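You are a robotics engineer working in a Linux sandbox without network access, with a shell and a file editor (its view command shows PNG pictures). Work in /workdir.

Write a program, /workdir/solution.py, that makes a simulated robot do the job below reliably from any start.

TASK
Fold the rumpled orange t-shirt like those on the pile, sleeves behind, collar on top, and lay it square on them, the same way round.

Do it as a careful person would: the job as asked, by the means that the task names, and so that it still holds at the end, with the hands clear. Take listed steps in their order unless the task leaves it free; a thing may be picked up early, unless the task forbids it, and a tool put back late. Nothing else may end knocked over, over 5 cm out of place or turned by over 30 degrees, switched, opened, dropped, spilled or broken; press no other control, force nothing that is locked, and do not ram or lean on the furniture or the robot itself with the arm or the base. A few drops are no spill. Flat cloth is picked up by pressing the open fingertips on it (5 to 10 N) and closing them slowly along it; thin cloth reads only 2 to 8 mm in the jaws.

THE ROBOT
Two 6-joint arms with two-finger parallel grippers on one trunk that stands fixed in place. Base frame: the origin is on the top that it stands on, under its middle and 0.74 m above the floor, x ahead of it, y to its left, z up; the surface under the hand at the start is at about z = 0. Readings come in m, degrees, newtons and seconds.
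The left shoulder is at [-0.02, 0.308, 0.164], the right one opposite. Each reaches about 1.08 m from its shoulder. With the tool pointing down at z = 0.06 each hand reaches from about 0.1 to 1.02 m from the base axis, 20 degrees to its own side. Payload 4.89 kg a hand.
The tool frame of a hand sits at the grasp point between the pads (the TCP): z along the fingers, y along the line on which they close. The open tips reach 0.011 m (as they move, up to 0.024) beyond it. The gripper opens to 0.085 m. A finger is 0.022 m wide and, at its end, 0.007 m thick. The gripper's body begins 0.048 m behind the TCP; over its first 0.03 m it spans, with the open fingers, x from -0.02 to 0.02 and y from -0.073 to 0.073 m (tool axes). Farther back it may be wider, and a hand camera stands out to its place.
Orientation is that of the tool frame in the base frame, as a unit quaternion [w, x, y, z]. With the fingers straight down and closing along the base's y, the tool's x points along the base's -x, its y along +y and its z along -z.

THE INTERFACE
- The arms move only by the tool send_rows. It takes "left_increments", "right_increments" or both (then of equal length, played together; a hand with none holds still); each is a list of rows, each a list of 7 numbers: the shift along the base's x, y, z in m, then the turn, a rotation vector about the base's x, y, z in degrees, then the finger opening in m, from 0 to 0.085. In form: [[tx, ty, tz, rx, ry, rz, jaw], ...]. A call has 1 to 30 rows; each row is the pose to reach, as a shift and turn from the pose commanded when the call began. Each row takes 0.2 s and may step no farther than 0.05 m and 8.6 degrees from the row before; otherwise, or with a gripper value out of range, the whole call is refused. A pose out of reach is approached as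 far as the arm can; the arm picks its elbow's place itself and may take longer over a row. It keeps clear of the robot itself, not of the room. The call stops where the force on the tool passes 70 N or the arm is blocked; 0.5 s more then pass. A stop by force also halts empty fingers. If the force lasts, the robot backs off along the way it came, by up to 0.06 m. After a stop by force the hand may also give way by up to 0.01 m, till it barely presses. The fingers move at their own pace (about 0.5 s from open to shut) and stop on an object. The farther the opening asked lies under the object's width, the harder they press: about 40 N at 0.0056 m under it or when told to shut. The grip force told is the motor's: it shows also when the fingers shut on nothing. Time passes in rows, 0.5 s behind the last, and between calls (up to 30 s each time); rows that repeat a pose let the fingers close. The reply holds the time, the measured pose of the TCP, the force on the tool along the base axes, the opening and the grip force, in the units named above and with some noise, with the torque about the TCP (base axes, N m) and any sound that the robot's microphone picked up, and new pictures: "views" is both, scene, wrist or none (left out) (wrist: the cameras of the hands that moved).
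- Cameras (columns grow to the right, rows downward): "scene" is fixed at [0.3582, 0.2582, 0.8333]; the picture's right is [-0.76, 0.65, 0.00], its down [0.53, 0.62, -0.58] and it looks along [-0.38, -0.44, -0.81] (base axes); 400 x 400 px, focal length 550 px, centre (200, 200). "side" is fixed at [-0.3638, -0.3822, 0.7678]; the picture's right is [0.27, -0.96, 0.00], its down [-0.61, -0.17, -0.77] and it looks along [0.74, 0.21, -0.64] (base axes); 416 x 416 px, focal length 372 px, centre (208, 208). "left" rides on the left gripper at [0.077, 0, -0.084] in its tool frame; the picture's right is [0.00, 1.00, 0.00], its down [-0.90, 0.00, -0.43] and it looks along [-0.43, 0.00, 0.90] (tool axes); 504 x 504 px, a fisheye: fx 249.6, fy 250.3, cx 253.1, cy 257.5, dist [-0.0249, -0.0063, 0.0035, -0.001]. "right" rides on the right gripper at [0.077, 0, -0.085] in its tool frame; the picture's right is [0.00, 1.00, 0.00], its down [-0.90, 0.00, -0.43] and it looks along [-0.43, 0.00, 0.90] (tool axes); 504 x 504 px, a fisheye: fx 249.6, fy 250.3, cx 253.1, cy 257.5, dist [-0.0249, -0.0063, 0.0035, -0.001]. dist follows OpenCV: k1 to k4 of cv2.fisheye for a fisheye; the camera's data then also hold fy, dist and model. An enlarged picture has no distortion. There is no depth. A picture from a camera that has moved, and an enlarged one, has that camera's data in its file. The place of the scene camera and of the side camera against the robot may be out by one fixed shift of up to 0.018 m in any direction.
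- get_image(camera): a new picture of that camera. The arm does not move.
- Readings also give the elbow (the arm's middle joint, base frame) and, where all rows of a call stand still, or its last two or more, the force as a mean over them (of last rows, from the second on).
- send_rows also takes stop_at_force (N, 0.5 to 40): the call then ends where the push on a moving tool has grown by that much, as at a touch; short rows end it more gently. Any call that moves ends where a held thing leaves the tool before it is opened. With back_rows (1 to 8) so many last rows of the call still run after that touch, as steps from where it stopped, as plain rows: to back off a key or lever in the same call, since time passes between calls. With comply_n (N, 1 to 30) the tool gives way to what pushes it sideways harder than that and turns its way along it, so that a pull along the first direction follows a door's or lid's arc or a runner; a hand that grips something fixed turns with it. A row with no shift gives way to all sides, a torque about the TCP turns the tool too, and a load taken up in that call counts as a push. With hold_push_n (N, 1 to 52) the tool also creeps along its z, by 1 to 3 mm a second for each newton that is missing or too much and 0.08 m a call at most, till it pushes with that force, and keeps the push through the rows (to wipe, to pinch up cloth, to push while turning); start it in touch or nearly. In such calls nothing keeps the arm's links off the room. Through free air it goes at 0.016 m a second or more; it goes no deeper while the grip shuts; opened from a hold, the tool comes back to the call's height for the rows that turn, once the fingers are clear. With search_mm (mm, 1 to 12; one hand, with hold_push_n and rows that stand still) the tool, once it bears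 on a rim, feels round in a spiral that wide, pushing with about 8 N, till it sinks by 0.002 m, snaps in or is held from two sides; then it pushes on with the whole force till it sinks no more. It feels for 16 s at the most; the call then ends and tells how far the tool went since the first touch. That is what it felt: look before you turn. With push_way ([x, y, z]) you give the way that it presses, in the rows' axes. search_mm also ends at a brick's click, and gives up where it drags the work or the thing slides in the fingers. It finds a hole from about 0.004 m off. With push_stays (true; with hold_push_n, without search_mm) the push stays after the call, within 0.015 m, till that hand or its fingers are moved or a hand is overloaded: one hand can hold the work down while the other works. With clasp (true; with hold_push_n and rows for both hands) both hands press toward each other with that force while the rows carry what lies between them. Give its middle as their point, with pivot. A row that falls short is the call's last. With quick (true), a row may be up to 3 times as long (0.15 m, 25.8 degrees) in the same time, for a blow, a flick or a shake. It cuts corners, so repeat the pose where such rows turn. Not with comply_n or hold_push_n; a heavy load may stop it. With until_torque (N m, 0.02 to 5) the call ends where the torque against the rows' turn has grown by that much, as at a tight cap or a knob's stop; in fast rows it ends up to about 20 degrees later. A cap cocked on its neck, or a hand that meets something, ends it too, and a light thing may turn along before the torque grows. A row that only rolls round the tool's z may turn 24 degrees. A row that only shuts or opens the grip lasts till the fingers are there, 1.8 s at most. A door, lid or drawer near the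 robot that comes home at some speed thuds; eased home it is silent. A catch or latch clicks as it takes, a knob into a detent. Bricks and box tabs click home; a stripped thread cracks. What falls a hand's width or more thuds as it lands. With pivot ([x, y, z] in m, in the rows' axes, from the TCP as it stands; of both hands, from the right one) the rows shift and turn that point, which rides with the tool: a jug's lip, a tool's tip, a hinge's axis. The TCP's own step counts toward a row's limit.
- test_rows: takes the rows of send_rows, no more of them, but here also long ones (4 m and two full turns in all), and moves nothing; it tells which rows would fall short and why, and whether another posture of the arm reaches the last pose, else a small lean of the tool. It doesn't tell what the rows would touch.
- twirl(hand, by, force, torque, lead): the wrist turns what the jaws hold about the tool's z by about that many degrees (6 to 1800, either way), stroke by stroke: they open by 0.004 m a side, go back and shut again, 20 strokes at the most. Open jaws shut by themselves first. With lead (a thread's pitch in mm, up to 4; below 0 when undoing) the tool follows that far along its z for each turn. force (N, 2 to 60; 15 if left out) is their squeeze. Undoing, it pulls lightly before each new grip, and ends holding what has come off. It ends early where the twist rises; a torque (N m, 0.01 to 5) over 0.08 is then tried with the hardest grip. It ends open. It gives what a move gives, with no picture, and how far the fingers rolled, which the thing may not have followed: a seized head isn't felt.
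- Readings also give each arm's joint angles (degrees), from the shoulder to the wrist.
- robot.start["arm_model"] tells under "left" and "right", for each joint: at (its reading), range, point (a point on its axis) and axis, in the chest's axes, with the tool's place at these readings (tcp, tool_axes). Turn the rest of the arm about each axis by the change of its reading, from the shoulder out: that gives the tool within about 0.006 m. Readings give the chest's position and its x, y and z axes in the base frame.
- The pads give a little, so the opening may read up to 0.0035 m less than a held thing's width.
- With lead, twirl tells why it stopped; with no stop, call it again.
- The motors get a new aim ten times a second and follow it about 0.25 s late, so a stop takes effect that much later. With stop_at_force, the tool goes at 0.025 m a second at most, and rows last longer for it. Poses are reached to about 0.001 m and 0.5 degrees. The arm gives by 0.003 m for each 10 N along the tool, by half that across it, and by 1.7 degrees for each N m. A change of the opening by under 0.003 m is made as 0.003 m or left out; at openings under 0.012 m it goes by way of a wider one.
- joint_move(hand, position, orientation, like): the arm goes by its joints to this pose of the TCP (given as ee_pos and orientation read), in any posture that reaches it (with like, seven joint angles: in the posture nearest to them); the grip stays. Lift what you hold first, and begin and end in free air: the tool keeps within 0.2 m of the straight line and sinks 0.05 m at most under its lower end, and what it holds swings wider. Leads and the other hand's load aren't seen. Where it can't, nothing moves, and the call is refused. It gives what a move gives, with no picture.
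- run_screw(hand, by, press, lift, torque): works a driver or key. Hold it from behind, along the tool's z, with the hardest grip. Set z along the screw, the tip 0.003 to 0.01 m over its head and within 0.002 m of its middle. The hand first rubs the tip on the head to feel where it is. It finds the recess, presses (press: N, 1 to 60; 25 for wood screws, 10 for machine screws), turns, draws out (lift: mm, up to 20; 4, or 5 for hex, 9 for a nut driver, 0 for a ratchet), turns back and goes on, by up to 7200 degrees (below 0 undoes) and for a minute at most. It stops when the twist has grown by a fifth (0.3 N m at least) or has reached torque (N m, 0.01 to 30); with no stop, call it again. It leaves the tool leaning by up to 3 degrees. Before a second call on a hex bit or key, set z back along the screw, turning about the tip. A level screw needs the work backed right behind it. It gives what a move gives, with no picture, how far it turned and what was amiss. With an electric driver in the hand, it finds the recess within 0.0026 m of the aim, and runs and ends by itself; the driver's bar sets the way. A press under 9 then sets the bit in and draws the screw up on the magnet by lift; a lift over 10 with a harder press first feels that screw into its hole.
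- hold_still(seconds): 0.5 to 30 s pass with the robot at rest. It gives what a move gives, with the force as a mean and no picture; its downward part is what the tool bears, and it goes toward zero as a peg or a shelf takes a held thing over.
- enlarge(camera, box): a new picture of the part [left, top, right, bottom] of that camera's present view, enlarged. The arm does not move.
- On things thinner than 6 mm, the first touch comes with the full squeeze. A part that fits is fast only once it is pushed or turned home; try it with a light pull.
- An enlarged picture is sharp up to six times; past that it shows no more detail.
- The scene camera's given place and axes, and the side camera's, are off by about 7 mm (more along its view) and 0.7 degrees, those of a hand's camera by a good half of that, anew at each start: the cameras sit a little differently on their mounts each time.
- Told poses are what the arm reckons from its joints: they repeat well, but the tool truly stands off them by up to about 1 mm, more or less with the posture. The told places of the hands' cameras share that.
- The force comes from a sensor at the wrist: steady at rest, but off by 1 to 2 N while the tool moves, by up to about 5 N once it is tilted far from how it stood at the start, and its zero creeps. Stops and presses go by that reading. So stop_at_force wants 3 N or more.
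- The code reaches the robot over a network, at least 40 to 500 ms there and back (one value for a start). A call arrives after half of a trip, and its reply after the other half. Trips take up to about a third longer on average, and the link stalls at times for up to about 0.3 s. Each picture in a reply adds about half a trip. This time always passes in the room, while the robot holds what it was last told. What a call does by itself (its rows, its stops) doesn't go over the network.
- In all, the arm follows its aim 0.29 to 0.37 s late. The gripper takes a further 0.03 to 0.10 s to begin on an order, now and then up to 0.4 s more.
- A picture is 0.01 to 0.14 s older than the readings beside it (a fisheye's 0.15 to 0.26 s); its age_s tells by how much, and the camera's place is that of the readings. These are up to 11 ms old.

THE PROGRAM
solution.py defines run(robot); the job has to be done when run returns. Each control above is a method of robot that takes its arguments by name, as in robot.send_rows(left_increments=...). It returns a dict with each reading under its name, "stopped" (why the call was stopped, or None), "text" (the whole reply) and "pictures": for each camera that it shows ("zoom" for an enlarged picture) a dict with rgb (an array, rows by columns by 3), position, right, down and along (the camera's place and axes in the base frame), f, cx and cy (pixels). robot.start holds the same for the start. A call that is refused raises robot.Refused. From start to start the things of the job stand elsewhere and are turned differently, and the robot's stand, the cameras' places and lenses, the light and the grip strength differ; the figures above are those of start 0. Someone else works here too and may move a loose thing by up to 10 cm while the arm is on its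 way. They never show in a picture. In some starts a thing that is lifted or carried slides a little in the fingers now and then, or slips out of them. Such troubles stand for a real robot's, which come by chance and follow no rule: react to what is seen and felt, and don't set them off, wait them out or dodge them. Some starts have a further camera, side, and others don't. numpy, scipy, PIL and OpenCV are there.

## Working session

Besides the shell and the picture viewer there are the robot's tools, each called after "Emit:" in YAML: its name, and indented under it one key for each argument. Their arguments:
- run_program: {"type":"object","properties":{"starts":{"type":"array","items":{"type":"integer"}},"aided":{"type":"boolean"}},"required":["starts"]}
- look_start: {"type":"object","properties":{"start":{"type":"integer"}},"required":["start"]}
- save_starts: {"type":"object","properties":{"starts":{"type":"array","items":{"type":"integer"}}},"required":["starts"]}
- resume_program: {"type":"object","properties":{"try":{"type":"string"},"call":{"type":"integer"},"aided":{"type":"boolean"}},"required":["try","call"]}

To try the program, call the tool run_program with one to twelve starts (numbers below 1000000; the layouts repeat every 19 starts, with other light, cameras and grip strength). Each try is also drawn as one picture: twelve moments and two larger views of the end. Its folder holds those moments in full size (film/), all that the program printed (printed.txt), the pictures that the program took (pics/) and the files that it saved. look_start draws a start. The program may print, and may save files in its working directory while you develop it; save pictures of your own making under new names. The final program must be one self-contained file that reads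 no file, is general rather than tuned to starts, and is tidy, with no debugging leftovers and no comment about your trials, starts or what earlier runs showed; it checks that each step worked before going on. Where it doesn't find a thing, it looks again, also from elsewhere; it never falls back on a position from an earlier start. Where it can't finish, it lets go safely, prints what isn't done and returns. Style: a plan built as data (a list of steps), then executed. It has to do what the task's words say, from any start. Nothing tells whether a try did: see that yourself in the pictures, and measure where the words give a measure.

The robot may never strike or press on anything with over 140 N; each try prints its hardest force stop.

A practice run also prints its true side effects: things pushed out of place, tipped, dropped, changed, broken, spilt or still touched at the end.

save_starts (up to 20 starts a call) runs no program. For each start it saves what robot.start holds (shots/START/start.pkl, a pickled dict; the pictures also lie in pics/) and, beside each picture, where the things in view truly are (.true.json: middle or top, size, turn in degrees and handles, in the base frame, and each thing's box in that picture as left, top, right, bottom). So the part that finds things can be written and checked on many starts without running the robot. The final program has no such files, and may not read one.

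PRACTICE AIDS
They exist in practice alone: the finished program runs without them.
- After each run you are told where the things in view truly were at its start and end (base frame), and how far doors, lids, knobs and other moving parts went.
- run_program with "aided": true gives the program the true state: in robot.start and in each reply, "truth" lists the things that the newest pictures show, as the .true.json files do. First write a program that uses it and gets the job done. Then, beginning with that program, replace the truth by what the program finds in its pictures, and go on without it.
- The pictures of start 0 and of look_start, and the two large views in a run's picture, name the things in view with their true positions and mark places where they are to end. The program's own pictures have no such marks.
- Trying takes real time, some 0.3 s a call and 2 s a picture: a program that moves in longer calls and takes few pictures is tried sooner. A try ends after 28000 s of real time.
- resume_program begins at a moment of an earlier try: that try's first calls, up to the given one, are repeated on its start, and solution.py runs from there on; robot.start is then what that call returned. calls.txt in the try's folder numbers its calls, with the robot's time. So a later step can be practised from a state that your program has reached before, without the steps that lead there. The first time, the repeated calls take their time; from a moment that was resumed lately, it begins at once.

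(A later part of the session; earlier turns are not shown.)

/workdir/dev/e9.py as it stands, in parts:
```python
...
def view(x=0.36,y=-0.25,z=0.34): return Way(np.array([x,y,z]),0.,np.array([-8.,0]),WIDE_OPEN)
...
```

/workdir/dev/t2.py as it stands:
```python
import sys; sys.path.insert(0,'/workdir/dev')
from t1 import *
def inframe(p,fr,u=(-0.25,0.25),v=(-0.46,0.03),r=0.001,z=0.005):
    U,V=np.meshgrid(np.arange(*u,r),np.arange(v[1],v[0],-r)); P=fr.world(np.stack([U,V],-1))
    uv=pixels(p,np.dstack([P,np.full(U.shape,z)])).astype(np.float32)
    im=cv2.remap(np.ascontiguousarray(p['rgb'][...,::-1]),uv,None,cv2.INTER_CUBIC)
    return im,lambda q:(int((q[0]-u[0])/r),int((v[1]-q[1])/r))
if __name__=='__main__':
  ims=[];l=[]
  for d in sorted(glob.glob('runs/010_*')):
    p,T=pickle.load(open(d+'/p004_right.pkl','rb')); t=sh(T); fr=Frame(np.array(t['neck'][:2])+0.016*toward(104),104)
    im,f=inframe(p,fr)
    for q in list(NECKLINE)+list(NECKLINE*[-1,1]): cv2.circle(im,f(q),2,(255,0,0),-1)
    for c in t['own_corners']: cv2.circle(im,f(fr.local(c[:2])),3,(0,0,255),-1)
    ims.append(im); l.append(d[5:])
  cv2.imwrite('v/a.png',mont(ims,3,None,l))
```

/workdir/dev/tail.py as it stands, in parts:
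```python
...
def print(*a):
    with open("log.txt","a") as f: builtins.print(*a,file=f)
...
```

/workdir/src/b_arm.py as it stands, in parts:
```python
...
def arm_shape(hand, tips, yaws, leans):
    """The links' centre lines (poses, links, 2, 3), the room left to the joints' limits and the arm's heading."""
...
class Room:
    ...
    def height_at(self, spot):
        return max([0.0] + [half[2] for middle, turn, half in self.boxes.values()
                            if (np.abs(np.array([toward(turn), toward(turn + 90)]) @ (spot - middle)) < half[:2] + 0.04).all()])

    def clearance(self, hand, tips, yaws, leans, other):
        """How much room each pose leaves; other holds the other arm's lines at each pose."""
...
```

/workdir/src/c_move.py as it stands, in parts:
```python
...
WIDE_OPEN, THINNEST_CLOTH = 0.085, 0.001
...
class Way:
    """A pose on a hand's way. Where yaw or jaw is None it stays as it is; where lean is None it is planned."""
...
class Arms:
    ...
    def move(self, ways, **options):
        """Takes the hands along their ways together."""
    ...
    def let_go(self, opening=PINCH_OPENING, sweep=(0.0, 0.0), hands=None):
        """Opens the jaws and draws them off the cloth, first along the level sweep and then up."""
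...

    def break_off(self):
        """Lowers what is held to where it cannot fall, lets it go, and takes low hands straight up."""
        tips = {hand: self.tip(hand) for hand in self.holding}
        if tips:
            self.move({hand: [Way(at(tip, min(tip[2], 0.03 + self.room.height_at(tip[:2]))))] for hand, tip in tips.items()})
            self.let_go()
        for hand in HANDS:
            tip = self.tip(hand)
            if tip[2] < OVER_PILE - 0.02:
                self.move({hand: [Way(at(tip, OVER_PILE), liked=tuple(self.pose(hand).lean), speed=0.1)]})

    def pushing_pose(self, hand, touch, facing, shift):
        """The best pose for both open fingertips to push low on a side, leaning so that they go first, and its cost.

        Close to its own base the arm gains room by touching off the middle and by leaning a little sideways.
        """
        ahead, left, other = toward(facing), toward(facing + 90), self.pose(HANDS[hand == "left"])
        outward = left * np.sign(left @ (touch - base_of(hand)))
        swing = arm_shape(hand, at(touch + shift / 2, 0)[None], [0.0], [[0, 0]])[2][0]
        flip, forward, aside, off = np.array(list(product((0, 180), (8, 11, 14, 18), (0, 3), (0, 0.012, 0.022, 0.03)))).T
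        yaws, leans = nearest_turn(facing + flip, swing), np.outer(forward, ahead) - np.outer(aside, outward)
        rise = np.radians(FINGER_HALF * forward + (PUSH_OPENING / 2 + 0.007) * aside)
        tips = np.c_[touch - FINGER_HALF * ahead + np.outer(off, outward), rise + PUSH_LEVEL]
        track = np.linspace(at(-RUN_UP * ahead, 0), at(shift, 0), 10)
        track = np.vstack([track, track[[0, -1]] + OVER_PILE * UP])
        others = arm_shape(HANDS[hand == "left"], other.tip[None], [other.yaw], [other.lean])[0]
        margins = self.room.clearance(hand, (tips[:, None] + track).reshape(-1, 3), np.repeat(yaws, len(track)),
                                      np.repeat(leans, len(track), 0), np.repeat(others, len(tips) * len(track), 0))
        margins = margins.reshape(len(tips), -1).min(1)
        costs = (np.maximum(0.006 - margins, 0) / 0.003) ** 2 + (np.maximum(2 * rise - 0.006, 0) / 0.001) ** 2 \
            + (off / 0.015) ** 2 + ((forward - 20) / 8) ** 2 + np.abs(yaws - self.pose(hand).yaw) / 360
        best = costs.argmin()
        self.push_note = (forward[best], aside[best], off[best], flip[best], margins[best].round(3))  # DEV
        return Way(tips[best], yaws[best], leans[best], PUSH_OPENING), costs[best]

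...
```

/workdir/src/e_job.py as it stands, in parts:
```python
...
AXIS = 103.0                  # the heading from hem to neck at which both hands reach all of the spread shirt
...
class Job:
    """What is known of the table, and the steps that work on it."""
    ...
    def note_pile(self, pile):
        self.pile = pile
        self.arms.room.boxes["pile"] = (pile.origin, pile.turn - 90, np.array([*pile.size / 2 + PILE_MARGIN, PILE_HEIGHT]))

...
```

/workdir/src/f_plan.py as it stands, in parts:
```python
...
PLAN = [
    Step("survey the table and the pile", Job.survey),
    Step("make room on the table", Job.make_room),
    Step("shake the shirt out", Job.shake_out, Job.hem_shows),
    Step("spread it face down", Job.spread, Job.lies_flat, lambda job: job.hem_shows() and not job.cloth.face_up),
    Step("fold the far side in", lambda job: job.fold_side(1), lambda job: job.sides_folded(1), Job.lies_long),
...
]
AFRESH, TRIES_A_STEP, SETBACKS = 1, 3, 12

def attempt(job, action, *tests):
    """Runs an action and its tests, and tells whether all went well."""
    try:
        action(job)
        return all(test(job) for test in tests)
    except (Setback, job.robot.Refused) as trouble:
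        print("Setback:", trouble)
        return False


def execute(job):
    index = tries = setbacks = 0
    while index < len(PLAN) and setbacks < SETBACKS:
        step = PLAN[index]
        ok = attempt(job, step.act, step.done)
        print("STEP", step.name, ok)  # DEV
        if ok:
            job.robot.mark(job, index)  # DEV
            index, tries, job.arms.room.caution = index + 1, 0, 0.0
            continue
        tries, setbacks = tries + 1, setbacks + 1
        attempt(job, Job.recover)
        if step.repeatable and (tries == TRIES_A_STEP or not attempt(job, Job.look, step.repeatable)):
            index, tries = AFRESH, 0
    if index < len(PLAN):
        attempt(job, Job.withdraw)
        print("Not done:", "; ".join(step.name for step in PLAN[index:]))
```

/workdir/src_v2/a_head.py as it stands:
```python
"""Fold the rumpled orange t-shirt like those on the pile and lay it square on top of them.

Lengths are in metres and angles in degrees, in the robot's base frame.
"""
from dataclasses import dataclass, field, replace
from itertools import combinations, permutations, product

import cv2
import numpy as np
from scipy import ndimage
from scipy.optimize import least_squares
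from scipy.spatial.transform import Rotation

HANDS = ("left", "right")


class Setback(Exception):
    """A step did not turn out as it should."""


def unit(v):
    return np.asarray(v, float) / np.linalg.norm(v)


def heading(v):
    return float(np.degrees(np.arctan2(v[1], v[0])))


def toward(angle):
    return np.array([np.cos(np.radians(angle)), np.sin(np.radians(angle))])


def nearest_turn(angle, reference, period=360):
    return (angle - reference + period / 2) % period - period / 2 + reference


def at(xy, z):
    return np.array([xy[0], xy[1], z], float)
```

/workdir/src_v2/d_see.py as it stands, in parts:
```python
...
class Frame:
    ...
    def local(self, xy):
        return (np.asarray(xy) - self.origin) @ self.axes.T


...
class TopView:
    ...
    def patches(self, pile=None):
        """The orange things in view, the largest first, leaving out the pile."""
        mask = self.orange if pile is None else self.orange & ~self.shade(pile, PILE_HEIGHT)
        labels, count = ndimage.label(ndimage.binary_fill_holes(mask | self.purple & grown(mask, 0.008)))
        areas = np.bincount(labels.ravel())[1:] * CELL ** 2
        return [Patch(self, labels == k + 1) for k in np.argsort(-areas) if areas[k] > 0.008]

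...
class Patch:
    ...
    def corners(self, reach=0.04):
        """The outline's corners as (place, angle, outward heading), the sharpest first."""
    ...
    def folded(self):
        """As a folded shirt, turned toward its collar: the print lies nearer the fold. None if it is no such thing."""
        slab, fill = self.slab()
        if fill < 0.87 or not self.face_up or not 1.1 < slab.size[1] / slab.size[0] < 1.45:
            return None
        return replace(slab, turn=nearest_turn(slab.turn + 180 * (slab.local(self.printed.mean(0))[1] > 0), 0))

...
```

```bash
cd /workdir; sed -n 1,235p src/e_job.py
```

```text
# ---------------------------------------------------------------- the job

AXIS = 103.0                  # the heading from hem to neck at which both hands reach all of the spread shirt
LEVEL = np.zeros(2)
CAMERA_OFFSET = 0.077
BEND = 0.009                  # the cloth that a fold's rounding takes
PILE_MARGIN = 0.008           # the pile is met this far outside its top's outline
PILE_SLANT = 0.008            # its lowest shirt lies this much farther toward the collars than its top one
SPRING = 0.003                # each side fold opens by about this much
TAPER = 0.01                  # the hem is folded this much narrower a side, since it opens most when the shirt is carried


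def by_hand(*pinches):
    """Shares one or two pinches out between the hands."""
    if len(pinches) == 1:
        return {"left" if pinches[0].spot[1] > -0.3 else "right": pinches[0]}
    return dict(zip(HANDS, sorted(pinches, key=lambda pinch: -pinch.spot @ toward(55))))


def arc(start, end, rise, landing, lean, twist=0.0):
    """The ways that roll a pinched edge over from start to end, the fingers at last pointing back at the fold."""
    back = unit(start - end)
    return [Way(at(start + (end - start) * (1 - np.cos(t)) / 2, 0.01 + (landing - 0.01) * t / np.pi + rise * np.sin(t)),
                twist * t / np.pi, liked=tuple(back * lean * min(1, t / 2.5)), speed=0.16) for t in np.radians([40, 75, 110, 145, 180])]


class Job:
    """What is known of the table, and the steps that work on it."""

    def __init__(self, robot):
        self.robot, self.arms = robot, Arms(robot)
        self.camera_shift = {hand: np.zeros(3) for hand in HANDS}
        self.pile = self.home = self.cloth = self.shirt = self.packet = self.top = self.neck_place = self.offset = None
        self.tried_corners = []
        self.variant = {}  # DEV

    # ---- looking

    def parked(self, hand):
        spot = (self.arms.room.wall - 0.26, 0.12, 0.3) if hand == "left" else (self.arms.room.wall - 0.22, -0.76, 0.22)
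        return Way(np.array(spot), 0.0, LEVEL, WIDE_OPEN)

    def picture(self, hand):
        picture = self.robot.get_image(camera=hand)["pictures"][hand]
        return {**picture, "position": picture["position"] + self.arms.rotation(hand).apply(self.camera_shift[hand])}

    @staticmethod
    def above(spot, height=0.3, yaw=0.0):
        """The pose that puts a hand's camera over a spot."""
        return Way(at(spot + CAMERA_OFFSET * toward(yaw), height), yaw, None, WIDE_OPEN)

    def note_pile(self, pile):
        self.pile = pile
        self.arms.room.boxes["pile"] = (pile.origin, pile.turn - 90, np.array([*pile.size / 2 + PILE_MARGIN, PILE_HEIGHT]))

    def find_pile(self, spots):
        """Looks down on one spot after the other until the pile shows squarely under the camera."""
        spots = list(spots)
        for _ in range(len(spots) + 3):
            if not spots:
                break
            spot = spots.pop(0)
            self.arms.travel({"right": self.above(spot, 0.28)})
            view = TopView(self.picture("right"), PILE_HEIGHT)
            for pile in filter(None, (patch.folded() for patch in view.patches() if patch.whole)):
                if self.packet is None or np.linalg.norm(pile.origin - self.packet.origin) > 0.1:
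                    self.note_pile(pile)
                    if np.linalg.norm(pile.origin - spot) < 0.04:
                        return
                    spots.insert(0, pile.origin)
                    break
        raise Setback("the pile is not to be seen")

    def calibrate(self):
        """Sees the pile with the right camera turned two ways, and so finds how far it sits off its told place."""
        places, turns = [], []
        for yaw in (0.0, -160.0):
            self.arms.travel({"right": self.above(self.pile.origin, 0.36, yaw)})
            piles = [patch.folded() for patch in TopView(self.picture("right"), PILE_HEIGHT).patches()]
            places += [pile.origin for pile in piles if pile and np.linalg.norm(pile.origin - self.pile.origin) < 0.03]
            turns.append(self.arms.rotation("right").as_matrix()[:2, :2])
        if len(places) == 2:
            self.camera_shift["right"][:2] += np.linalg.solve(turns[0] - turns[1], places[1] - places[0])

    def look(self, hand="right", spot=None):
        """Finds the shirt's outline from above; where it is cut off or missing, looks again from elsewhere."""
        wall = self.arms.room.wall
        spots = [np.array([wall - 0.3, -0.26]) if spot is None else spot, np.array([0.2, -0.12]), np.array([0.33, -0.5])]
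        for _ in range(4):
            if not spots:
                break
            goals = {hand: self.above(spots.pop(0), 0.35)}
            other = HANDS[hand == "left"]
            if other not in self.arms.holding:
                goals[other] = self.parked(other)
            self.arms.travel(goals)
            patches = TopView(self.picture(hand), CLOTH_HEIGHT).patches(self.pile)
            if patches and (patches[0].whole or self.arms.holding):
                self.cloth = patches[0]
                return self.cloth
            if patches:
                spots.insert(0, patches[0].middle)
        raise Setback("the shirt is not to be seen")

    def survey(self):
        views = [TopView(self.robot.start["pictures"][hand], 0) for hand in HANDS]
        walls = [wall for wall in (view.wall() for view in views) if wall is not None]
        room = self.arms.room
        room.wall = float(np.mean(walls)) + 0.003 if walls else 0.75
        self.arms.travel({"left": self.above((room.wall - 0.27, -0.04)), "right": self.above((0.14, -0.66), 0.28)})
        view = TopView(self.picture("left"), 0)
        for name, near, far, height in (("clutter", 0.39, 0.27, 0.145), ("tall clutter", 0.14, 0.0, 0.24)):
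            edge = view.clear_until(room.wall - near, room.wall - max(far, 0.04))
            room.boxes[name] = (np.array([room.wall - (near + far) / 2, edge + 0.3]), 0, np.array([(near - far) / 2, 0.3, height]))
        self.neck_place = np.array([min(0.3, room.wall - 0.315), min(-0.015, room.boxes["clutter"][0][1] - 0.3 - 0.04)])
        self.find_pile(np.array([(0.14, -0.66), (0.35, -0.75), (0.35, -0.45)]))
        self.calibrate()

    # ---- spreading

    def best_corners(self):
        """The corners to lift the shirt by, the best first: where the hem shows, the sleeve that brings it down on its face."""
        cloth, hem = self.cloth, self.cloth.hem()

        def merit(corner):
            place, angle, out = corner
            tried = sum(np.linalg.norm(place - other) < 0.06 for other in self.tried_corners[-3:])
            if hem is not None:
                return -np.linalg.norm(place - hem.world((-0.25 if cloth.face_up else 0.25, 0.3))) - 0.15 * tried
            return np.linalg.norm(place - cloth.middle) - angle / 2500 + 0.03 * toward(45) @ toward(out) - 0.15 * tried

        return [(place, heading(toward(out) + unit(place - cloth.middle))) for place, _, out in sorted(cloth.corners(), key=merit)[::-1]]

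    def drag_out(self):
        """Lifts the shirt by a corner with the left hand and trails it out; returns the end that hung lowest."""
        arms = self.arms
        landing, end = np.array([0.17, -0.11]), np.array([arms.room.wall - 0.07, -0.37])
        drag = unit(end - landing)
        arms.travel({"right": self.parked("right")})
        for tip, out in self.best_corners():
            spot, across = tip - 0.033 * toward(out), out + 38
            turn = nearest_turn(heading(drag) + 180 - across, 0)
            pinch = Pinch(spot, across, slack=1, force=5, later=[
                Way(at(spot, 0.18), 0), Way(at(landing - 0.02 * drag, 0.48), turn),
                Way(at(landing + 0.03 * drag, 0.41), turn), Way(at(end, 0.05), turn)])
            if arms.can_pinch("left", pinch):
                break
        else:
            raise Setback("no corner of the shirt is within reach")
        self.tried_corners.append(tip)
        arms.pinch({"left": pinch}, self.cloth.middle)
        arms.carry({"left": pinch.later})
        cloth = self.look("right", np.array([0.2, -0.24]))
        return cloth.outline[np.linalg.norm(cloth.outline - end, axis=1).argmax()], turn

    def stretch(self, tip, turn):
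        """With the left hand holding on, takes another corner with the right and lays the shirt stretched between them."""
        arms, wall = self.arms, self.arms.room.wall
        end = arms.tip("left")[:2]
        spot = tip + 0.004 * unit(end - tip)
        held, line = np.array([wall - 0.05, -0.27]), toward(15)
        slack = min(0.4, np.linalg.norm(end - tip))
        raised = [Way(at(spot, 0.13), 0), Way(at(held - slack * line, 0.36), 30, np.array([-26.0, 0]))]
        later = [Way(at(held - 0.43 * line, 0.33), 30), Way(at((wall - 0.52, -0.1), 0.02), 30)]
        arms.pinch({"right": Pinch(spot, heading(end - tip) + 127, later=raised + later, force=5)}, self.cloth.middle)
        arms.carry({"left": [Way(at(end, 0.13)), Way(at(held, 0.36), turn + 25)], "right": raised})
        pose = arms.pose("right")
        arms.play({"right": np.array([[*pose.tip - at(pull * line, 0), pose.yaw, *pose.lean, 0]
                                      for pull in np.linspace(0, 0.445 - slack, 7)[1:]])}, stop_at_force=3)
        span = np.linalg.norm(arms.tip("left") - arms.tip("right")) - 0.008
        frame = Frame(np.array([wall - 0.32, self.neck_place[1] - 0.03]), AXIS)
        ends = {"left": (held, frame.world((span / 2, 0))), "right": (held - span * line, frame.world((-span / 2, 0)))}
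        arms.carry({hand: [Way(at(a + 0.1 * (b - a), 0.29)), Way(at(b, 0.12)), Way(at(b, 0.015))] for hand, (a, b) in ends.items()})
        arms.let_go(hands=["right"])
        self.look()

    def shake_out(self):
        """Stretches the shirt between two of its corners; unless the hem then shows, also from the one that trails."""
        self.look("right", np.array([0.22, -0.17]))
        far, turn = self.drag_out()
        print("   trail %.3f" % np.linalg.norm(far - self.arms.tip("left")[:2]))  # DEV
        if np.linalg.norm(far - self.arms.tip("left")[:2]) < 0.33:
            raise Setback("the shirt does not come open")
        self.stretch(far, turn)
        if not self.hem_shows():
            self.stretch(min((corner[0] for corner in self.cloth.corners()), key=lambda place: place @ toward(AXIS - 30)), turn)
        self.tried_corners.append(self.arms.tip("left")[:2])
        self.arms.let_go()
        self.look()

    def hem_shows(self):
        hem = self.cloth.hem(AXIS)
        return hem is not None and abs(nearest_turn(hem.turn - AXIS, 0)) < 18

    def take_and_lay(self, pinches, opening=PINCH_OPENING, sweep=(0.0, 0.0)):
        for idle in set(HANDS) - set(pinches):
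            self.arms.travel({idle: self.parked(idle)})
        self.arms.pinch(pinches, self.cloth.middle)
        self.arms.carry({hand: pinch.later for hand, pinch in pinches.items()})
        self.arms.let_go(opening, sweep)

    def spread(self):
        """Lifts the shirt clear by its hem and lays it out at full length, its neck first."""
        hem = self.cloth.hem(AXIS)
        goal, turn = Frame(self.neck_place, AXIS), nearest_turn(AXIS - hem.turn, 0)
        pinches = []
        for side in (-1, 1):
            spot = hem.world((side * (hem.size[0] / 2 - 0.015), 0.008))
            u = side * min(0.134, hem.size[0] / 2 - 0.018)
            top = goal.world((u, -0.015))
            pinches.append(Pinch(spot, hem.turn - 90, slack=45, later=[
                Way(at(spot + (top - spot) / 4, 0.2), 0), Way(at(top, 0.45), turn),
                Way(at(goal.world((u, -0.035)), 0.42), turn, speed=0.1), Way(at(goal.world((u, -0.385)), 0.05), turn),
                Way(at(goal.world((u, -0.425)), 0.012), turn, speed=0.15)]))
        self.take_and_lay(by_hand(*pinches))
        self.look()

    def measure(self, turn):
        """Finds the neck, and the hem's distance from it along the heading."""
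        neck, misfit = self.cloth.neck(Frame(self.cloth.middle, turn))
        frame = Frame(neck, turn)
        self.shirt = Slab(neck, turn, np.array([2 * HALF_BODY, -self.cloth.reach(frame, 1, -1, -0.035, 0.035)]))
        return misfit < 0.002 and self.shirt.size[1] > SHIRT_LENGTH - 0.02

    def sides(self, low=-0.39, high=-0.24):
        return np.array([self.cloth.reach(self.shirt, 0, side, low, high) for side in (-1, 1)])

    def lies_flat(self):
        hem = self.cloth.hem(AXIS)
        if hem is None or self.cloth.face_up or not self.measure(hem.turn):
            return False
        self.measure(self.shirt.turn + np.degrees(self.sides().mean() / 0.315))
        return np.ptp(self.sides()) > 2 * HALF_BODY - 0.04
```

```bash
cd /workdir; sed -n 236,448p src/e_job.py
```

```text
    # ---- folding

    def fold_line(self, v):
        """How far from the shirt's middle the side folds run, at a length from the neck."""
        return self.pile.size[0] / 2 - SPRING + TAPER * min(0, v + 0.12) / 0.3

    def overhang(self, side, low, high):
        """How far the shirt lies beyond a side's fold line, at the most, between two lengths from the neck."""
        return max(side * self.cloth.reach(self.shirt, 0, side, v, v + 0.02) - self.fold_line(v) for v in np.arange(low, high, 0.02))

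    def fold_side(self, side):
        """Folds in what lies beyond one side's fold line: the hem's corner, the sleeve, or both at once."""
        shirt, cloth = self.shirt, self.cloth
        takes = []
        if self.overhang(side, 0.015 - shirt.size[1], -0.3) > 0.018:
            u = cloth.reach(shirt, 0, side, 0.015 - shirt.size[1], 0.05 - shirt.size[1])
            takes.append((u, cloth.reach(shirt, 1, -1, *sorted((u - side * 0.055, u - side * 0.015))) + 0.016, 0.017))
        if not takes or self.overhang(side, -0.2, -0.05) > 0.018:
            takes.append((*cloth.outermost(shirt, side, -0.2 if takes else -0.3, -0.05), 0.026))
        slant = (self.fold_line(-0.2) - self.fold_line(-0.4)) / 0.2
        pinches = []
        for u, v, landing in takes:
            flap = side * u - 0.023 - self.fold_line(v)
            spot = shirt.world((u - side * 0.008, v))
            end = shirt.world((side * (self.fold_line(v) - flap + BEND), v + 2 * flap * slant))
            pinches.append(Pinch(spot, shirt.turn - 90, slack=40 if v < -0.3 else 20, opening=0.03,
                                 later=arc(spot, end, np.clip(0.55 * flap, 0.02, 0.06), landing, 48)))
        self.take_and_lay(by_hand(*pinches), 0.03, -side * 0.03 * shirt.axes[0])
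        self.look()

    def lies_long(self):
        return not self.cloth.face_up and self.measure(self.shirt.turn)

    def sides_folded(self, *sides):
        if not self.lies_long():
            return False
        print("   reaches", [[round(1000 * side * self.cloth.reach(self.shirt, 0, side, v, v + 0.03)) for v in np.arange(-0.41, -0.05, 0.04)] for side in sides], "line %.3f length %.3f" % (self.fold_line(0), self.shirt.size[1]))  # DEV
        return max(self.overhang(side, 0.015 - self.shirt.size[1], -0.05) for side in sides) < 0.022

    def fold_up(self):
        """Folds the hem up to the shoulders."""
        self.measure(self.shirt.turn + np.degrees(self.sides(-0.41, -0.3).mean() / 0.355))
        shirt, line = self.shirt, -self.pile.size[1] - 0.002
        pinches = []
        for side, edge in zip((-1, 1), self.sides(-0.41, -0.37)):
            hem = self.cloth.reach(shirt, 1, -1, edge - side * 0.02 - 0.012, edge - side * 0.02 + 0.012)
            flap = line - hem - 0.028
            spot = shirt.world((edge - side * 0.013, hem + 0.014))
            end = shirt.world((edge - side * 0.02, line + flap - 1.5 * BEND))
            pinches.append(Pinch(spot, shirt.turn + side * 38, slack=4, height=0.005, opening=0.036, force=7, thinnest=0.002,
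                                 later=arc(spot, end, 0.07, 0.028, 35, twist=-side * 70)))
        self.take_and_lay(by_hand(*pinches), 0.036, 0.025 * shirt.axes[1])
        self.look(spot=shirt.world((0, -0.11)))

    def is_packet(self):
        """Whether the shirt is a neat packet of the pile's size; notes it, turned along the line that halves it."""
        slab, fill = self.cloth.slab(self.shirt.turn)
        low, high = (np.mean([self.cloth.reach(slab, 0, side, v - 0.02, v + 0.02) for side in (-1, 1)]) for v in (-0.06, 0.06))
        self.packet = Slab(slab.world(((low + high) / 2, 0)), slab.turn - np.degrees((high - low) / 0.12), slab.size)
        print("   packet", self.shirt.local(self.packet.origin).round(3), round(self.packet.turn - self.shirt.turn, 1), self.packet.size.round(3), round(fill, 2))  # DEV
        return fill > 0.85 and np.abs(slab.size - self.pile.size).max() < 0.035

    # ---- stacking

    def push(self, origin, facing, shift):
        """A push for the pile at origin: where the fingers touch so that they aim at its middle, their facing, the shift."""
        normal = self.home.axes @ toward(facing)
        depth = np.abs(normal) @ self.home.size / 2 - normal[1] * PILE_SLANT
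        return origin - shift * depth / (shift @ toward(facing)), facing, shift

    def next_push(self, goal):
        """The first push of the easiest route to the goal: one nearly square to a side, or two on neighbouring sides."""
        origin, way = self.pile.origin, goal - self.pile.origin
        facing = nearest_turn(self.home.turn, heading(way), 90)
        skew = nearest_turn(heading(way) - facing, 0)
        routes = [[(facing, way)]] if abs(skew) < 15 or np.linalg.norm(way) < 0.06 and abs(skew) < 25 else []
        for sides in permutations((facing, facing + np.copysign(90, skew))):
            for skews in product(range(-21, 22, 7), repeat=2):
                directions = toward(np.add(sides, skews)).T
                lengths = np.linalg.solve(directions.T, way)
                if lengths.min() > 0:
                    routes.append(list(zip(sides, directions * lengths[:, None])))

        def cost(route):
            starts = (origin, origin + route[0][1])
            return sum(1 + self.arms.pushing_pose("right", *self.push(start, side, shift))[1]
                       + (nearest_turn(heading(shift) - side, 0) / 12) ** 2 for start, (side, shift) in zip(starts, route))

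        return self.push(origin, *min(routes, key=cost)[0])

    def slide_pile(self, goal, tolerance, look):
        """Slides the pile to the goal by its lowest shirt, looking at it after each push."""
        self.arms.travel({"left": self.parked("left")})
        for _ in range(6):
            if np.linalg.norm(goal - self.pile.origin) < tolerance:
                return
            del self.arms.room.boxes["pile"]
            push = self.next_push(goal)
            if self.arms.pushing_pose("right", *push)[1] > 60 and np.linalg.norm(goal - self.pile.origin) < 0.035:
                return self.note_pile(self.pile)
            try:
                self.arms.slide("right", *push)
            finally:
                self.note_pile(replace(self.pile, origin=self.pile.origin + push[2]))
            look()

    @property
    def work_place(self):
        return np.array([min(0.385, self.arms.room.wall - 0.225 - 0.001 * max(0, self.home.turn)), self.neck_place[1] - 0.45])

    def look_at_pile(self):
        self.find_pile([self.pile.origin])

    def fetch_pile(self):
        """Slides the pile out to where both hands reach it."""
        self.look_at_pile()
        self.home = self.home or self.pile
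        self.slide_pile(self.work_place, 0.02, self.look_at_pile)
        self.look(spot=self.packet.origin)

    def pile_at_hand(self):
        return np.linalg.norm(self.pile.origin - self.work_place) < 0.05 and self.is_packet()

    def stack(self):
        """Lifts the packet by the corners of its fold, through all layers, and lays it over the pile, collar first."""
        packet, pile = self.packet, self.pile
        length, turn = packet.size[1], nearest_turn(pile.turn + 180 - packet.turn, 0)
        first, last = pile.size[1] / 2 + 0.05, 0.021 - pile.size[1] / 2
        pinches = []
        for side in (-1, 1):
            u = self.cloth.reach(packet, 0, side, 0.015 - length / 2, 0.045 - length / 2) - side * 0.018
            v = self.cloth.reach(packet, 1, -1, u - side * 0.006 - 0.01, u - side * 0.006 + 0.01) + 0.012
            lift = [Way(at(packet.world((u, v + length * share)), z), 0)
                    for share, z in ((0.12, 0.09), (0.5, 0.18), (0.9, length + 0.03), (0.9, length + PILE_HEIGHT + 0.035))]
            lay = [Way(at(pile.world((-u, first + (last - first) * share)), PILE_HEIGHT + z), turn, speed=speed)
                   for share, z, speed in ((0, length + 0.035, SPEED), (0.04, length - 0.01, 0.1), (0.5, 0.55 * length, 0.1),
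                                           (0.9, 0.04, 0.1), (1, 0.02, 0.1))]
            pinches.append(Pinch(packet.world((u, v)), packet.turn, slack=6, height=0.005, opening=0.05, force=10,
                                 thinnest=0.0045, later=lift + lay))
        self.take_and_lay(by_hand(*pinches), 0.03, -0.008 * pile.axes[1])
        self.look_at_stack()

    def look_at_stack(self):
        self.arms.travel({"left": self.parked("left"), "right": self.above(self.pile.origin, 0.28)})
        patches = TopView(self.picture("right"), PILE_HEIGHT + 0.015).patches()
        if not patches:
            raise Setback("the pile is not to be seen")
        self.top = min(patches, key=lambda patch: np.linalg.norm(patch.middle - self.pile.origin))

    def lies_square(self):
        uv = self.pile.local(self.top.outline)
        print("   top", uv.min(0).round(3), uv.max(0).round(3), "pile", (self.pile.size / 2).round(3), "print", self.pile.local(self.top.printed.mean(0)).round(3) if self.top.face_up else None)  # DEV
        return (np.abs(uv).max(0) - self.pile.size / 2).max() < 0.05 and self.top.face_up

    def return_pile(self):
        """Slides the pile back to where it stood, following it by the shirt that lies on it."""
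        self.look_at_stack()
        self.follow()
        self.slide_pile(self.home.origin, 0.015, lambda: (self.look_at_stack(), self.follow()))

    def follow(self):
        """Keeps track of the covered pile by the shirt on it."""
        cover = self.top.slab(self.pile.turn)[0]
        if self.offset is None:
            self.offset = (cover.local(self.pile.origin), self.pile.turn - cover.turn)
        self.note_pile(replace(self.pile, origin=cover.world(self.offset[0]), turn=cover.turn + self.offset[1]))

    def pile_is_home(self):
        print("   home", (self.pile.origin - self.home.origin).round(3), round(self.pile.turn - self.home.turn))  # DEV
        return np.linalg.norm(self.pile.origin - self.home.origin) < 0.035

    def withdraw(self):
        self.arms.break_off()
        self.arms.travel({hand: self.parked(hand) for hand in HANDS})

    # ---- starting afresh

    def carry_off(self):
        """Takes the shirt from over the pile back to the bare table, in the hand that holds most of it."""
        arms = self.arms
        hand = max(arms.holding, key=lambda h: arms.reading[h + "_width"])
        for other in set(arms.holding) - {hand}:
            arms.let_go(hands=[other])
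            arms.travel({other: self.parked(other)})
        place = np.array([0.28, -0.16])
        arms.carry({hand: [Way(at(arms.tip(hand), 0.5)), Way(at(place, 0.5)), Way(at(place + 0.06, 0.05))]})
        arms.let_go()

    def make_room(self):
        """Where the pile has been slid out: takes a badly laid shirt off it, and slides it back."""
        if self.home is None:
            return
        self.arms.travel({"left": self.parked("left"), "right": self.above(np.array([0.3, -0.3]), 0.35)})
        if len(TopView(self.picture("right"), CLOTH_HEIGHT).patches()) < 2:
            self.look_at_stack()
            far = max(self.top.outline, key=lambda place: np.linalg.norm(place - self.pile.origin))
            on_top = np.linalg.norm(far - self.pile.origin) < 0.2
            spot = self.pile.origin if on_top else far + 0.01 * unit(self.pile.origin - far)
            self.arms.travel({"right": self.parked("right")})
            self.arms.pinch({"left": Pinch(spot, self.pile.turn, height=PILE_HEIGHT + 0.02 if on_top else 0.004)}, self.top.middle)
            self.carry_off()
        self.packet = self.offset = None
        self.look_at_pile()
        self.slide_pile(self.home.origin, 0.02, self.look_at_pile)
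        self.home = None

    def recover(self):
        """Empties the hands after a setback, keeping what they carry off the pile."""
        arms = self.arms
        if self.home is not None and any(arms.tip(hand)[2] > 0.05 and arms.reading[hand + "_width"] > THINNEST_CLOTH for hand in arms.holding):
            self.carry_off()
        arms.break_off()
```

```bash
cd /workdir; ls runs | tail -8; ls runs/027*; cut -c1-260 runs/027*/log.txt | tail -32
```

```text
025_start89
025_start95
025_start97
025_start98
025_start99
026_start97
027_start97
028_start97
calls.txt
film
film.png
log.txt
p001_right.pkl
pics
printed.txt
solution.py
   packet [ 0.    -0.099] -3.4 [0.171 0.215] 0.96
#3 t=188.3 real=11 cpu=0.9 n=25 L [0.411, -0.203, 0.032] F[-0.5, 0.5, 1.2] w0.0505 g0.8 R [0.277, -0.228, 0.031] F[-0.1, 0.6, 1.1] w0.0499 g0.5 
#4 t=189.9 real=14 cpu=0.0 n=4 L [0.411, -0.203, 0.027] F[-1.3, 1.1, 8.8] w0.0512 g1.7 R [0.278, -0.228, 0.028] F[-1.2, 0.1, 7.4] w0.0499 g1.7 
#5 t=195.7 real=71 cpu=0.0 n=1 L [0.412, -0.204, 0.03] F[-1.2, 1.7, 13.4] w0.0065 g30.1 R [0.279, -0.228, 0.031] F[1.1, 0.7, 14.3] w0.0071 g17.6 
#6 t=202.9 real=88 cpu=0.3 n=30 L [0.436, -0.379, 0.232] F[0.3, 0.5, -0.5] w0.0056 g26.5 R [0.477, -0.509, 0.233] F[0.1, 0.6, -0.5] w0.0065 g13.9 
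#7 t=205.9 real=39 cpu=0.0 n=11 L [0.292, -0.435, 0.098] F[1.4, 0.2, 2.0] w0.0056 g26.5 R [0.325, -0.562, 0.101] F[0.9, 1.3, 1.9] w0.0068 g14.9 
{'left': Way(tip=array([ 0.28294525, -0.4378344 ,  0.07794227]), yaw=np.float64(-71.22557682423168), lean=array([-23.81857   ,  -8.24506279]), jaw=np.float64(0.0), liked=(0.0, 0.0), speed=0.22), 'right': Way(tip=array([ 0.32473599, -0.561942  ,  0.07820045]), 
#10 t=208.3 real=25 cpu=0.0 n=7 L [0.267, -0.443, 0.103] F[0.4, 0.8, 0.1] w0.0279 g0.5 R [0.295, -0.572, 0.106] F[0.1, 0.0, -0.6] w0.0279 g0.0 
   ! left hand out of reach, approached as far as the arm can: row 5 (row 5: the arm would meet the other arm; short by 0.006 m and 0.0 degrees)
SETBACK an arm did not get through: too little room
#11 t=209.8 real=14 cpu=0.1 n=18 L [0.28, -0.412, 0.131] F[-0.7, 0.9, -1.0] w0.0747 g0.0 
   ! left hand out of reach, approached as far as the arm can: row 3 (row 3: the arm would meet the other arm; short by 0.021 m and 5.0 degrees)
Traceback (most recent call last):
  File "solution.py", line 1268, in run
    try: trial(Spy(robot))
         ~~~~~^^^^^^^^^^^^
  File "solution.py", line 1212, in trial
    j.arms.travel({"left": j.parked("left")}); profile(j)
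    ~~~~~~~~~~~~~^^^^^^^^^^^^^^^^^^^^^^^^^^^^
  File "solution.py", line 342, in travel
    self.move_in_turn({hand: self.free_way(hand, goal) for hand, goal in goals.items()})
    ~~~~~~~~~~~~~~~~~^^^^^^^^^^^^^^^^^^^^^^^^^^^^^^^^^^^^^^^^^^^^^^^^^^^^^^^^^^^^^^^^^^^
  File "solution.py", line 335, in move_in_turn
    self.move(ways)
    ~~~~~~~~~^^^^^^
  File "solution.py", line 286, in move
    return self.play(rows, **options)
           ~~~~~~~~~^^^^^^^^^^^^^^^^^
  File "solution.py", line 306, in play
    raise Setback("an arm did not get through: " + str(self.reading["stopped"] or "too little room"))
<run_path>.Setback: an arm did not get through: too little room
```

```bash
cd /workdir; cat /tmp/f.py; cat /tmp/all.sh; cat fin.py; ls dev; cat last.sh
```

```text
import sys,os; sys.path[:0]=['/workdir','/workdir/dev']
D='/tmp/fk'+sys.argv[1]; os.makedirs(D,exist_ok=True); os.chdir(D)
import solution as S, fake2, traceback
init=S.Job.__init__
for n in map(int,sys.argv[1:]):
    open('log.txt','w').close(); F=fake2.Fake2(n)
    def i2(s,r): init(s,r); F.job=s
    S.Job.__init__=i2
    try: S.trial(S.Spy(F),fake=True)
    except Exception: S.print(traceback.format_exc())
    print('==',n,'t=%.0f'%F.now['t']); print(open('log.txt').read().replace('F[0.0, 0.0, 0.0] ','').replace(' g0.0','').replace('   ! \n',''))
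cd /workdir; for g in "0 1 2 3 4" "5 6 7 8 9" "10 11 12 13 14" "15 16 17 18"; do python3 /tmp/f.py $g > "/tmp/o_${g// /_}" & done; wait; cat /tmp/o_0* /tmp/o_5* /tmp/o_10* /tmp/o_15* | grep '^==\|clearance\|Error\|Setback\|Refused\|False$' | grep -v 'clearance -0.00[0-4]' | cut -c1-130
"""fin.py RUN[,RUN] [picture index from end] [starts]: the stacked shirt in the true top shirt's frame, with that shirt's outline"""
import sys; sys.path.insert(0,'/workdir/dev')
from t2 import *
ims=[];l=[]; back=int(sys.argv[2]) if len(sys.argv)>2 else 1; only=sys.argv[3].split(',') if len(sys.argv)>3 else None
ds=[d for r in sys.argv[1].split(',') for d in sorted(glob.glob(f'runs/{r}_*')) if not only or d.split('start')[1] in only]
r=0.0006 if len(ds)<7 else 0.0008
for d in ds:
    p,T=pickle.load(open(sorted(glob.glob(d+'/p*right.pkl'))[-back],'rb')); P=[t for t in T or [] if 'folded' in t['name']]
    if P: t=max(P,key=lambda t:t['centre'][2]); fr=Frame(np.array(t['centre'][:2]),t['yaw']+90)
    else:
        q=min(TopView(p,0.082).patches(),key=lambda q:np.linalg.norm(q.middle-p['position'][:2])); fr=q.slab(0)[0]
    im,f=inframe(p,fr,(-0.14,0.14),(-0.15,0.15),r,0.082)
    if P:
        cv2.rectangle(im,f((-0.0945,0.1145)),f((0.0945,-0.1145)),(255,255,255),1); t=sh(T)
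        for c in t['own_corners']+[t['neck']]: cv2.circle(im,f(fr.local(c[:2])),3,(255,0,0),-1)
        print(d,len(P),'neck',fr.local(t['neck'][:2]),t['neck'][2],'corners',fr.local(np.array(t['own_corners'])[:,:2]).ravel(),{k:v for k,v in t.items() if k not in('own_corners','neck','name','box')})
    ims.append(im); l.append(d[5:])
cv2.imwrite('v/a.png',mont(ims,min(len(ims),3 if len(ds)<7 else 4),None,l))
cam.py
e1.py
e10.py
e11.py
e12.py
e13.py
e14.py
e15.py
e16.py
e17.py
e18.py
e2.py
e3.py
e4.py
e5.py
e6.py
e7.py
e8.py
e9.py
fake.py
fake2.py
fitg.py
fitg2.py
fitg3.py
fitg4.py
fitg5.py
fito.py
kin.py
lib0.py
mkstate.py
t1.py
t2.py
tail.py
ws.py
#!/bin/bash
for d in runs/$1_*; do echo "== ${d#*start} $(grep -o "VARIANT {[^}]*}" $d/log.txt | cut -c9-)"; grep -h "${2:-^   !\|Setback:\|Error\|Refused\|False$\|clearance -0.0[1-9]\|clearance -0.00[6-9]}" $d/log.txt | cut -c1-${3:-170}; done
```

```bash
cd /workdir; cp -r src src_v3; python3 - <<'E'
import re
def sub(f,a,b):
    s=open(f).read(); assert s.count(a)==1,(f,a,s.count(a)); open(f,'w').write(s.replace(a,b))
sub('src/a_head.py','from dataclasses','from contextlib import suppress\nfrom dataclasses')
sub('src/c_move.py','''    def break_off(self):
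        """Lowers what is held to where it cannot fall, lets it go, and takes low hands straight up."""
        tips = {hand: self.tip(hand) for hand in self.holding}
        if tips:
            self.move({hand: [Way(at(tip, min(tip[2], 0.03 + self.room.height_at(tip[:2]))))] for hand, tip in tips.items()})
            self.let_go()
        for hand in HANDS:
            tip = self.tip(hand)
''','''    def margins(self, hand, tips, yaws, leans):
        """How much room poses of one hand leave while the other stands still."""
        other = self.pose(HANDS[hand == "left"])
        lines = arm_shape(HANDS[hand == "left"], other.tip[None], [other.yaw], [other.lean])[0]
        return self.room.clearance(hand, tips, yaws, leans, np.repeat(lines, len(tips), 0))

    def ease(self, hand):
        """Where an arm has too little room, lifts its hand a little, unturned, toward where it has most."""
        pose = self.pose(hand)
        tips = pose.tip + 0.04 * np.array([(0, 0, 0), *product((0, -1, 1), (0, -1, 1), (0.7,))])
        margins = self.margins(hand, tips, np.full(len(tips), pose.yaw), np.tile(pose.lean, (len(tips), 1)))
        if margins[0] < 0.005 and margins.argmax():
            self.move({hand: [replace(pose, tip=tips[margins.argmax()], speed=0.1)]})

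    def break_off(self):
        """Lowers what is held to where it cannot fall, lets it go, and takes the hands out of tight spots and up."""
        for hand, tip in {hand: self.tip(hand) for hand in self.holding}.items():
            if self.reading[hand + "_width"] < THINNEST_CLOTH:
                del self.holding[hand]
        tips = {hand: self.tip(hand) for hand in self.holding}
        if tips:
            with suppress(Setback):
                self.move({hand: [Way(at(tip, min(tip[2], 0.03 + self.room.height_at(tip[:2]))))] for hand, tip in tips.items()})
            with suppress(Setback):
                self.let_go()
        for hand in HANDS:
            with suppress(Setback):
                self.ease(hand)
        for hand in HANDS:
            tip = self.tip(hand)
''')
sub('src/c_move.py','''        for hand, tip in {hand: self.tip(hand) for hand in self.holding}.items():
            if self.reading[hand + "_width"] < THINNEST_CLOTH:
                del self.holding[hand]
''','')
sub('src/c_move.py','''        ahead, left, other = toward(facing), toward(facing + 90), self.pose(HANDS[hand == "left"])
''','''        ahead, left = toward(facing), toward(facing + 90)
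''')
sub('src/c_move.py','''        others = arm_shape(HANDS[hand == "left"], other.tip[None], [other.yaw], [other.lean])[0]
        margins = self.room.clearance(hand, (tips[:, None] + track).reshape(-1, 3), np.repeat(yaws, len(track)),
                                      np.repeat(leans, len(track), 0), np.repeat(others, len(tips) * len(track), 0))
        margins = margins.reshape(len(tips), -1).min(1)
''','''        margins = self.margins(hand, (tips[:, None] + track).reshape(-1, 3), np.repeat(yaws, len(track)),
                               np.repeat(leans, len(track), 0)).reshape(len(tips), -1).min(1)
''')
sub('src/e_job.py','''        self.pile = self.home = self.cloth = self.shirt = self.packet = self.top = self.neck_place = self.offset = None
''','''        self.pile = self.print_place = self.home = self.offset = None
        self.cloth = self.shirt = self.packet = self.top = self.neck_place = None
''')
sub('src/e_job.py','''        self.variant = {}  # DEV
''','')
sub('src/e_job.py','''            for pile in filter(None, (patch.folded() for patch in view.patches() if patch.whole)):
                if self.packet is None or np.linalg.norm(pile.origin - self.packet.origin) > 0.1:
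                    self.note_pile(pile)
''','''            for patch in view.patches():
                pile = patch.whole and patch.folded()
                if pile and (self.packet is None or np.linalg.norm(pile.origin - self.packet.origin) > 0.1):
                    self.note_pile(pile)
                    self.print_place = pile.local(patch.printed.mean(0))
''')
sub('src/e_job.py','''        uv = self.pile.local(self.top.outline)
        print("   top", uv.min(0).round(3), uv.max(0).round(3), "pile", (self.pile.size / 2).round(3), "print", self.pile.local(self.top.printed.mean(0)).round(3) if self.top.face_up else None)  # DEV
        return (np.abs(uv).max(0) - self.pile.size / 2).max() < 0.05 and self.top.face_up
''','''        """Whether the shirt keeps within the pile's edges and shows its print where the one under it does."""
        uv = self.pile.local(self.top.outline)
        print("   top", uv.min(0).round(3), uv.max(0).round(3), "pile", (self.pile.size / 2).round(3), "print", (self.pile.local(self.top.printed.mean(0)) - self.print_place).round(3) if self.top.face_up else None)  # DEV
        return self.top.face_up and (np.abs(uv).max(0) - self.pile.size / 2).max() < 0.026 \\
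            and np.abs(self.pile.local(self.top.printed.mean(0)) - self.print_place).max() < 0.024
''')
sub('src/e_job.py','''min((corner[0] for corner in self.cloth.corners()), key=lambda place: place @ toward(AXIS - 30)), turn)''',
'''min([corner[0] for corner in self.cloth.corners()] or self.cloth.outline,
                             key=lambda place: place @ toward(AXIS - 30)), turn)''')
sub('src/f_plan.py','''    except (Setback, job.robot.Refused) as trouble:''','''    except (Setback, ValueError, job.robot.Refused) as trouble:''')
sub('src/f_plan.py','''        attempt(job, Job.withdraw)
        print("Not done:", "; ".join(step.name for step in PLAN[index:]))
''','''        for action in GIVING_UP:
            attempt(job, action)
        print("Not done:", "; ".join(step.name for step in PLAN[index:]))


def run(robot):
    execute(Job(robot))
''')
sub('src/f_plan.py','''AFRESH, TRIES''','''GIVING_UP = [Job.make_room, Job.withdraw]
AFRESH, TRIES''')
E
cat > dev/e19.py <<'E'

def trial(robot,fake=False):
    globals()['SETBACKS']=6
    execute(Job(robot))
E
./mk.sh e19; grep -h "   top" runs/025*/log.txt; time bash /tmp/all.sh
```

```text
   top [-0.112 -0.118] [0.091 0.111] pile [0.088 0.104] print [-0.019 -0.039]
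   top [-0.093 -0.122] [0.087 0.099] pile [0.087 0.103] print [ 0.005 -0.054]
   top [-0.089 -0.121] [0.085 0.109] pile [0.087 0.104] print [ 0.007 -0.038]
   top [-0.098 -0.124] [0.085 0.1  ] pile [0.088 0.104] print [ 0.009 -0.063]
   top [-0.089 -0.117] [0.094 0.099] pile [0.087 0.103] print [ 0.004 -0.045]
   top [-0.089 -0.12 ] [0.088 0.119] pile [0.089 0.104] print [ 0.009 -0.026]
   top [-0.105 -0.125] [0.095 0.117] pile [0.09  0.106] print [ 0.003 -0.039]
   top [-0.095 -0.122] [0.085 0.109] pile [0.087 0.102] print [ 0.005 -0.028]
   top [-0.099 -0.117] [0.105 0.108] pile [0.087 0.104] print [-0.007 -0.038]
   top [-0.085 -0.147] [0.107 0.104] pile [0.088 0.104] print [ 0.006 -0.052]
== 0 t=232
== 1 t=229
== 2 t=228
== 3 t=233
== 4 t=232
== 5 t=234
== 6 t=230
== 7 t=236
== 8 t=230
== 9 t=233
== 10 t=232
== 11 t=239
== 12 t=233
== 13 t=229
== 14 t=230
== 15 t=228
== 16 t=227
== 17 t=230
== 18 t=231
real	2m44.614s
user	5m21.526s
sys	0m4.313s
```

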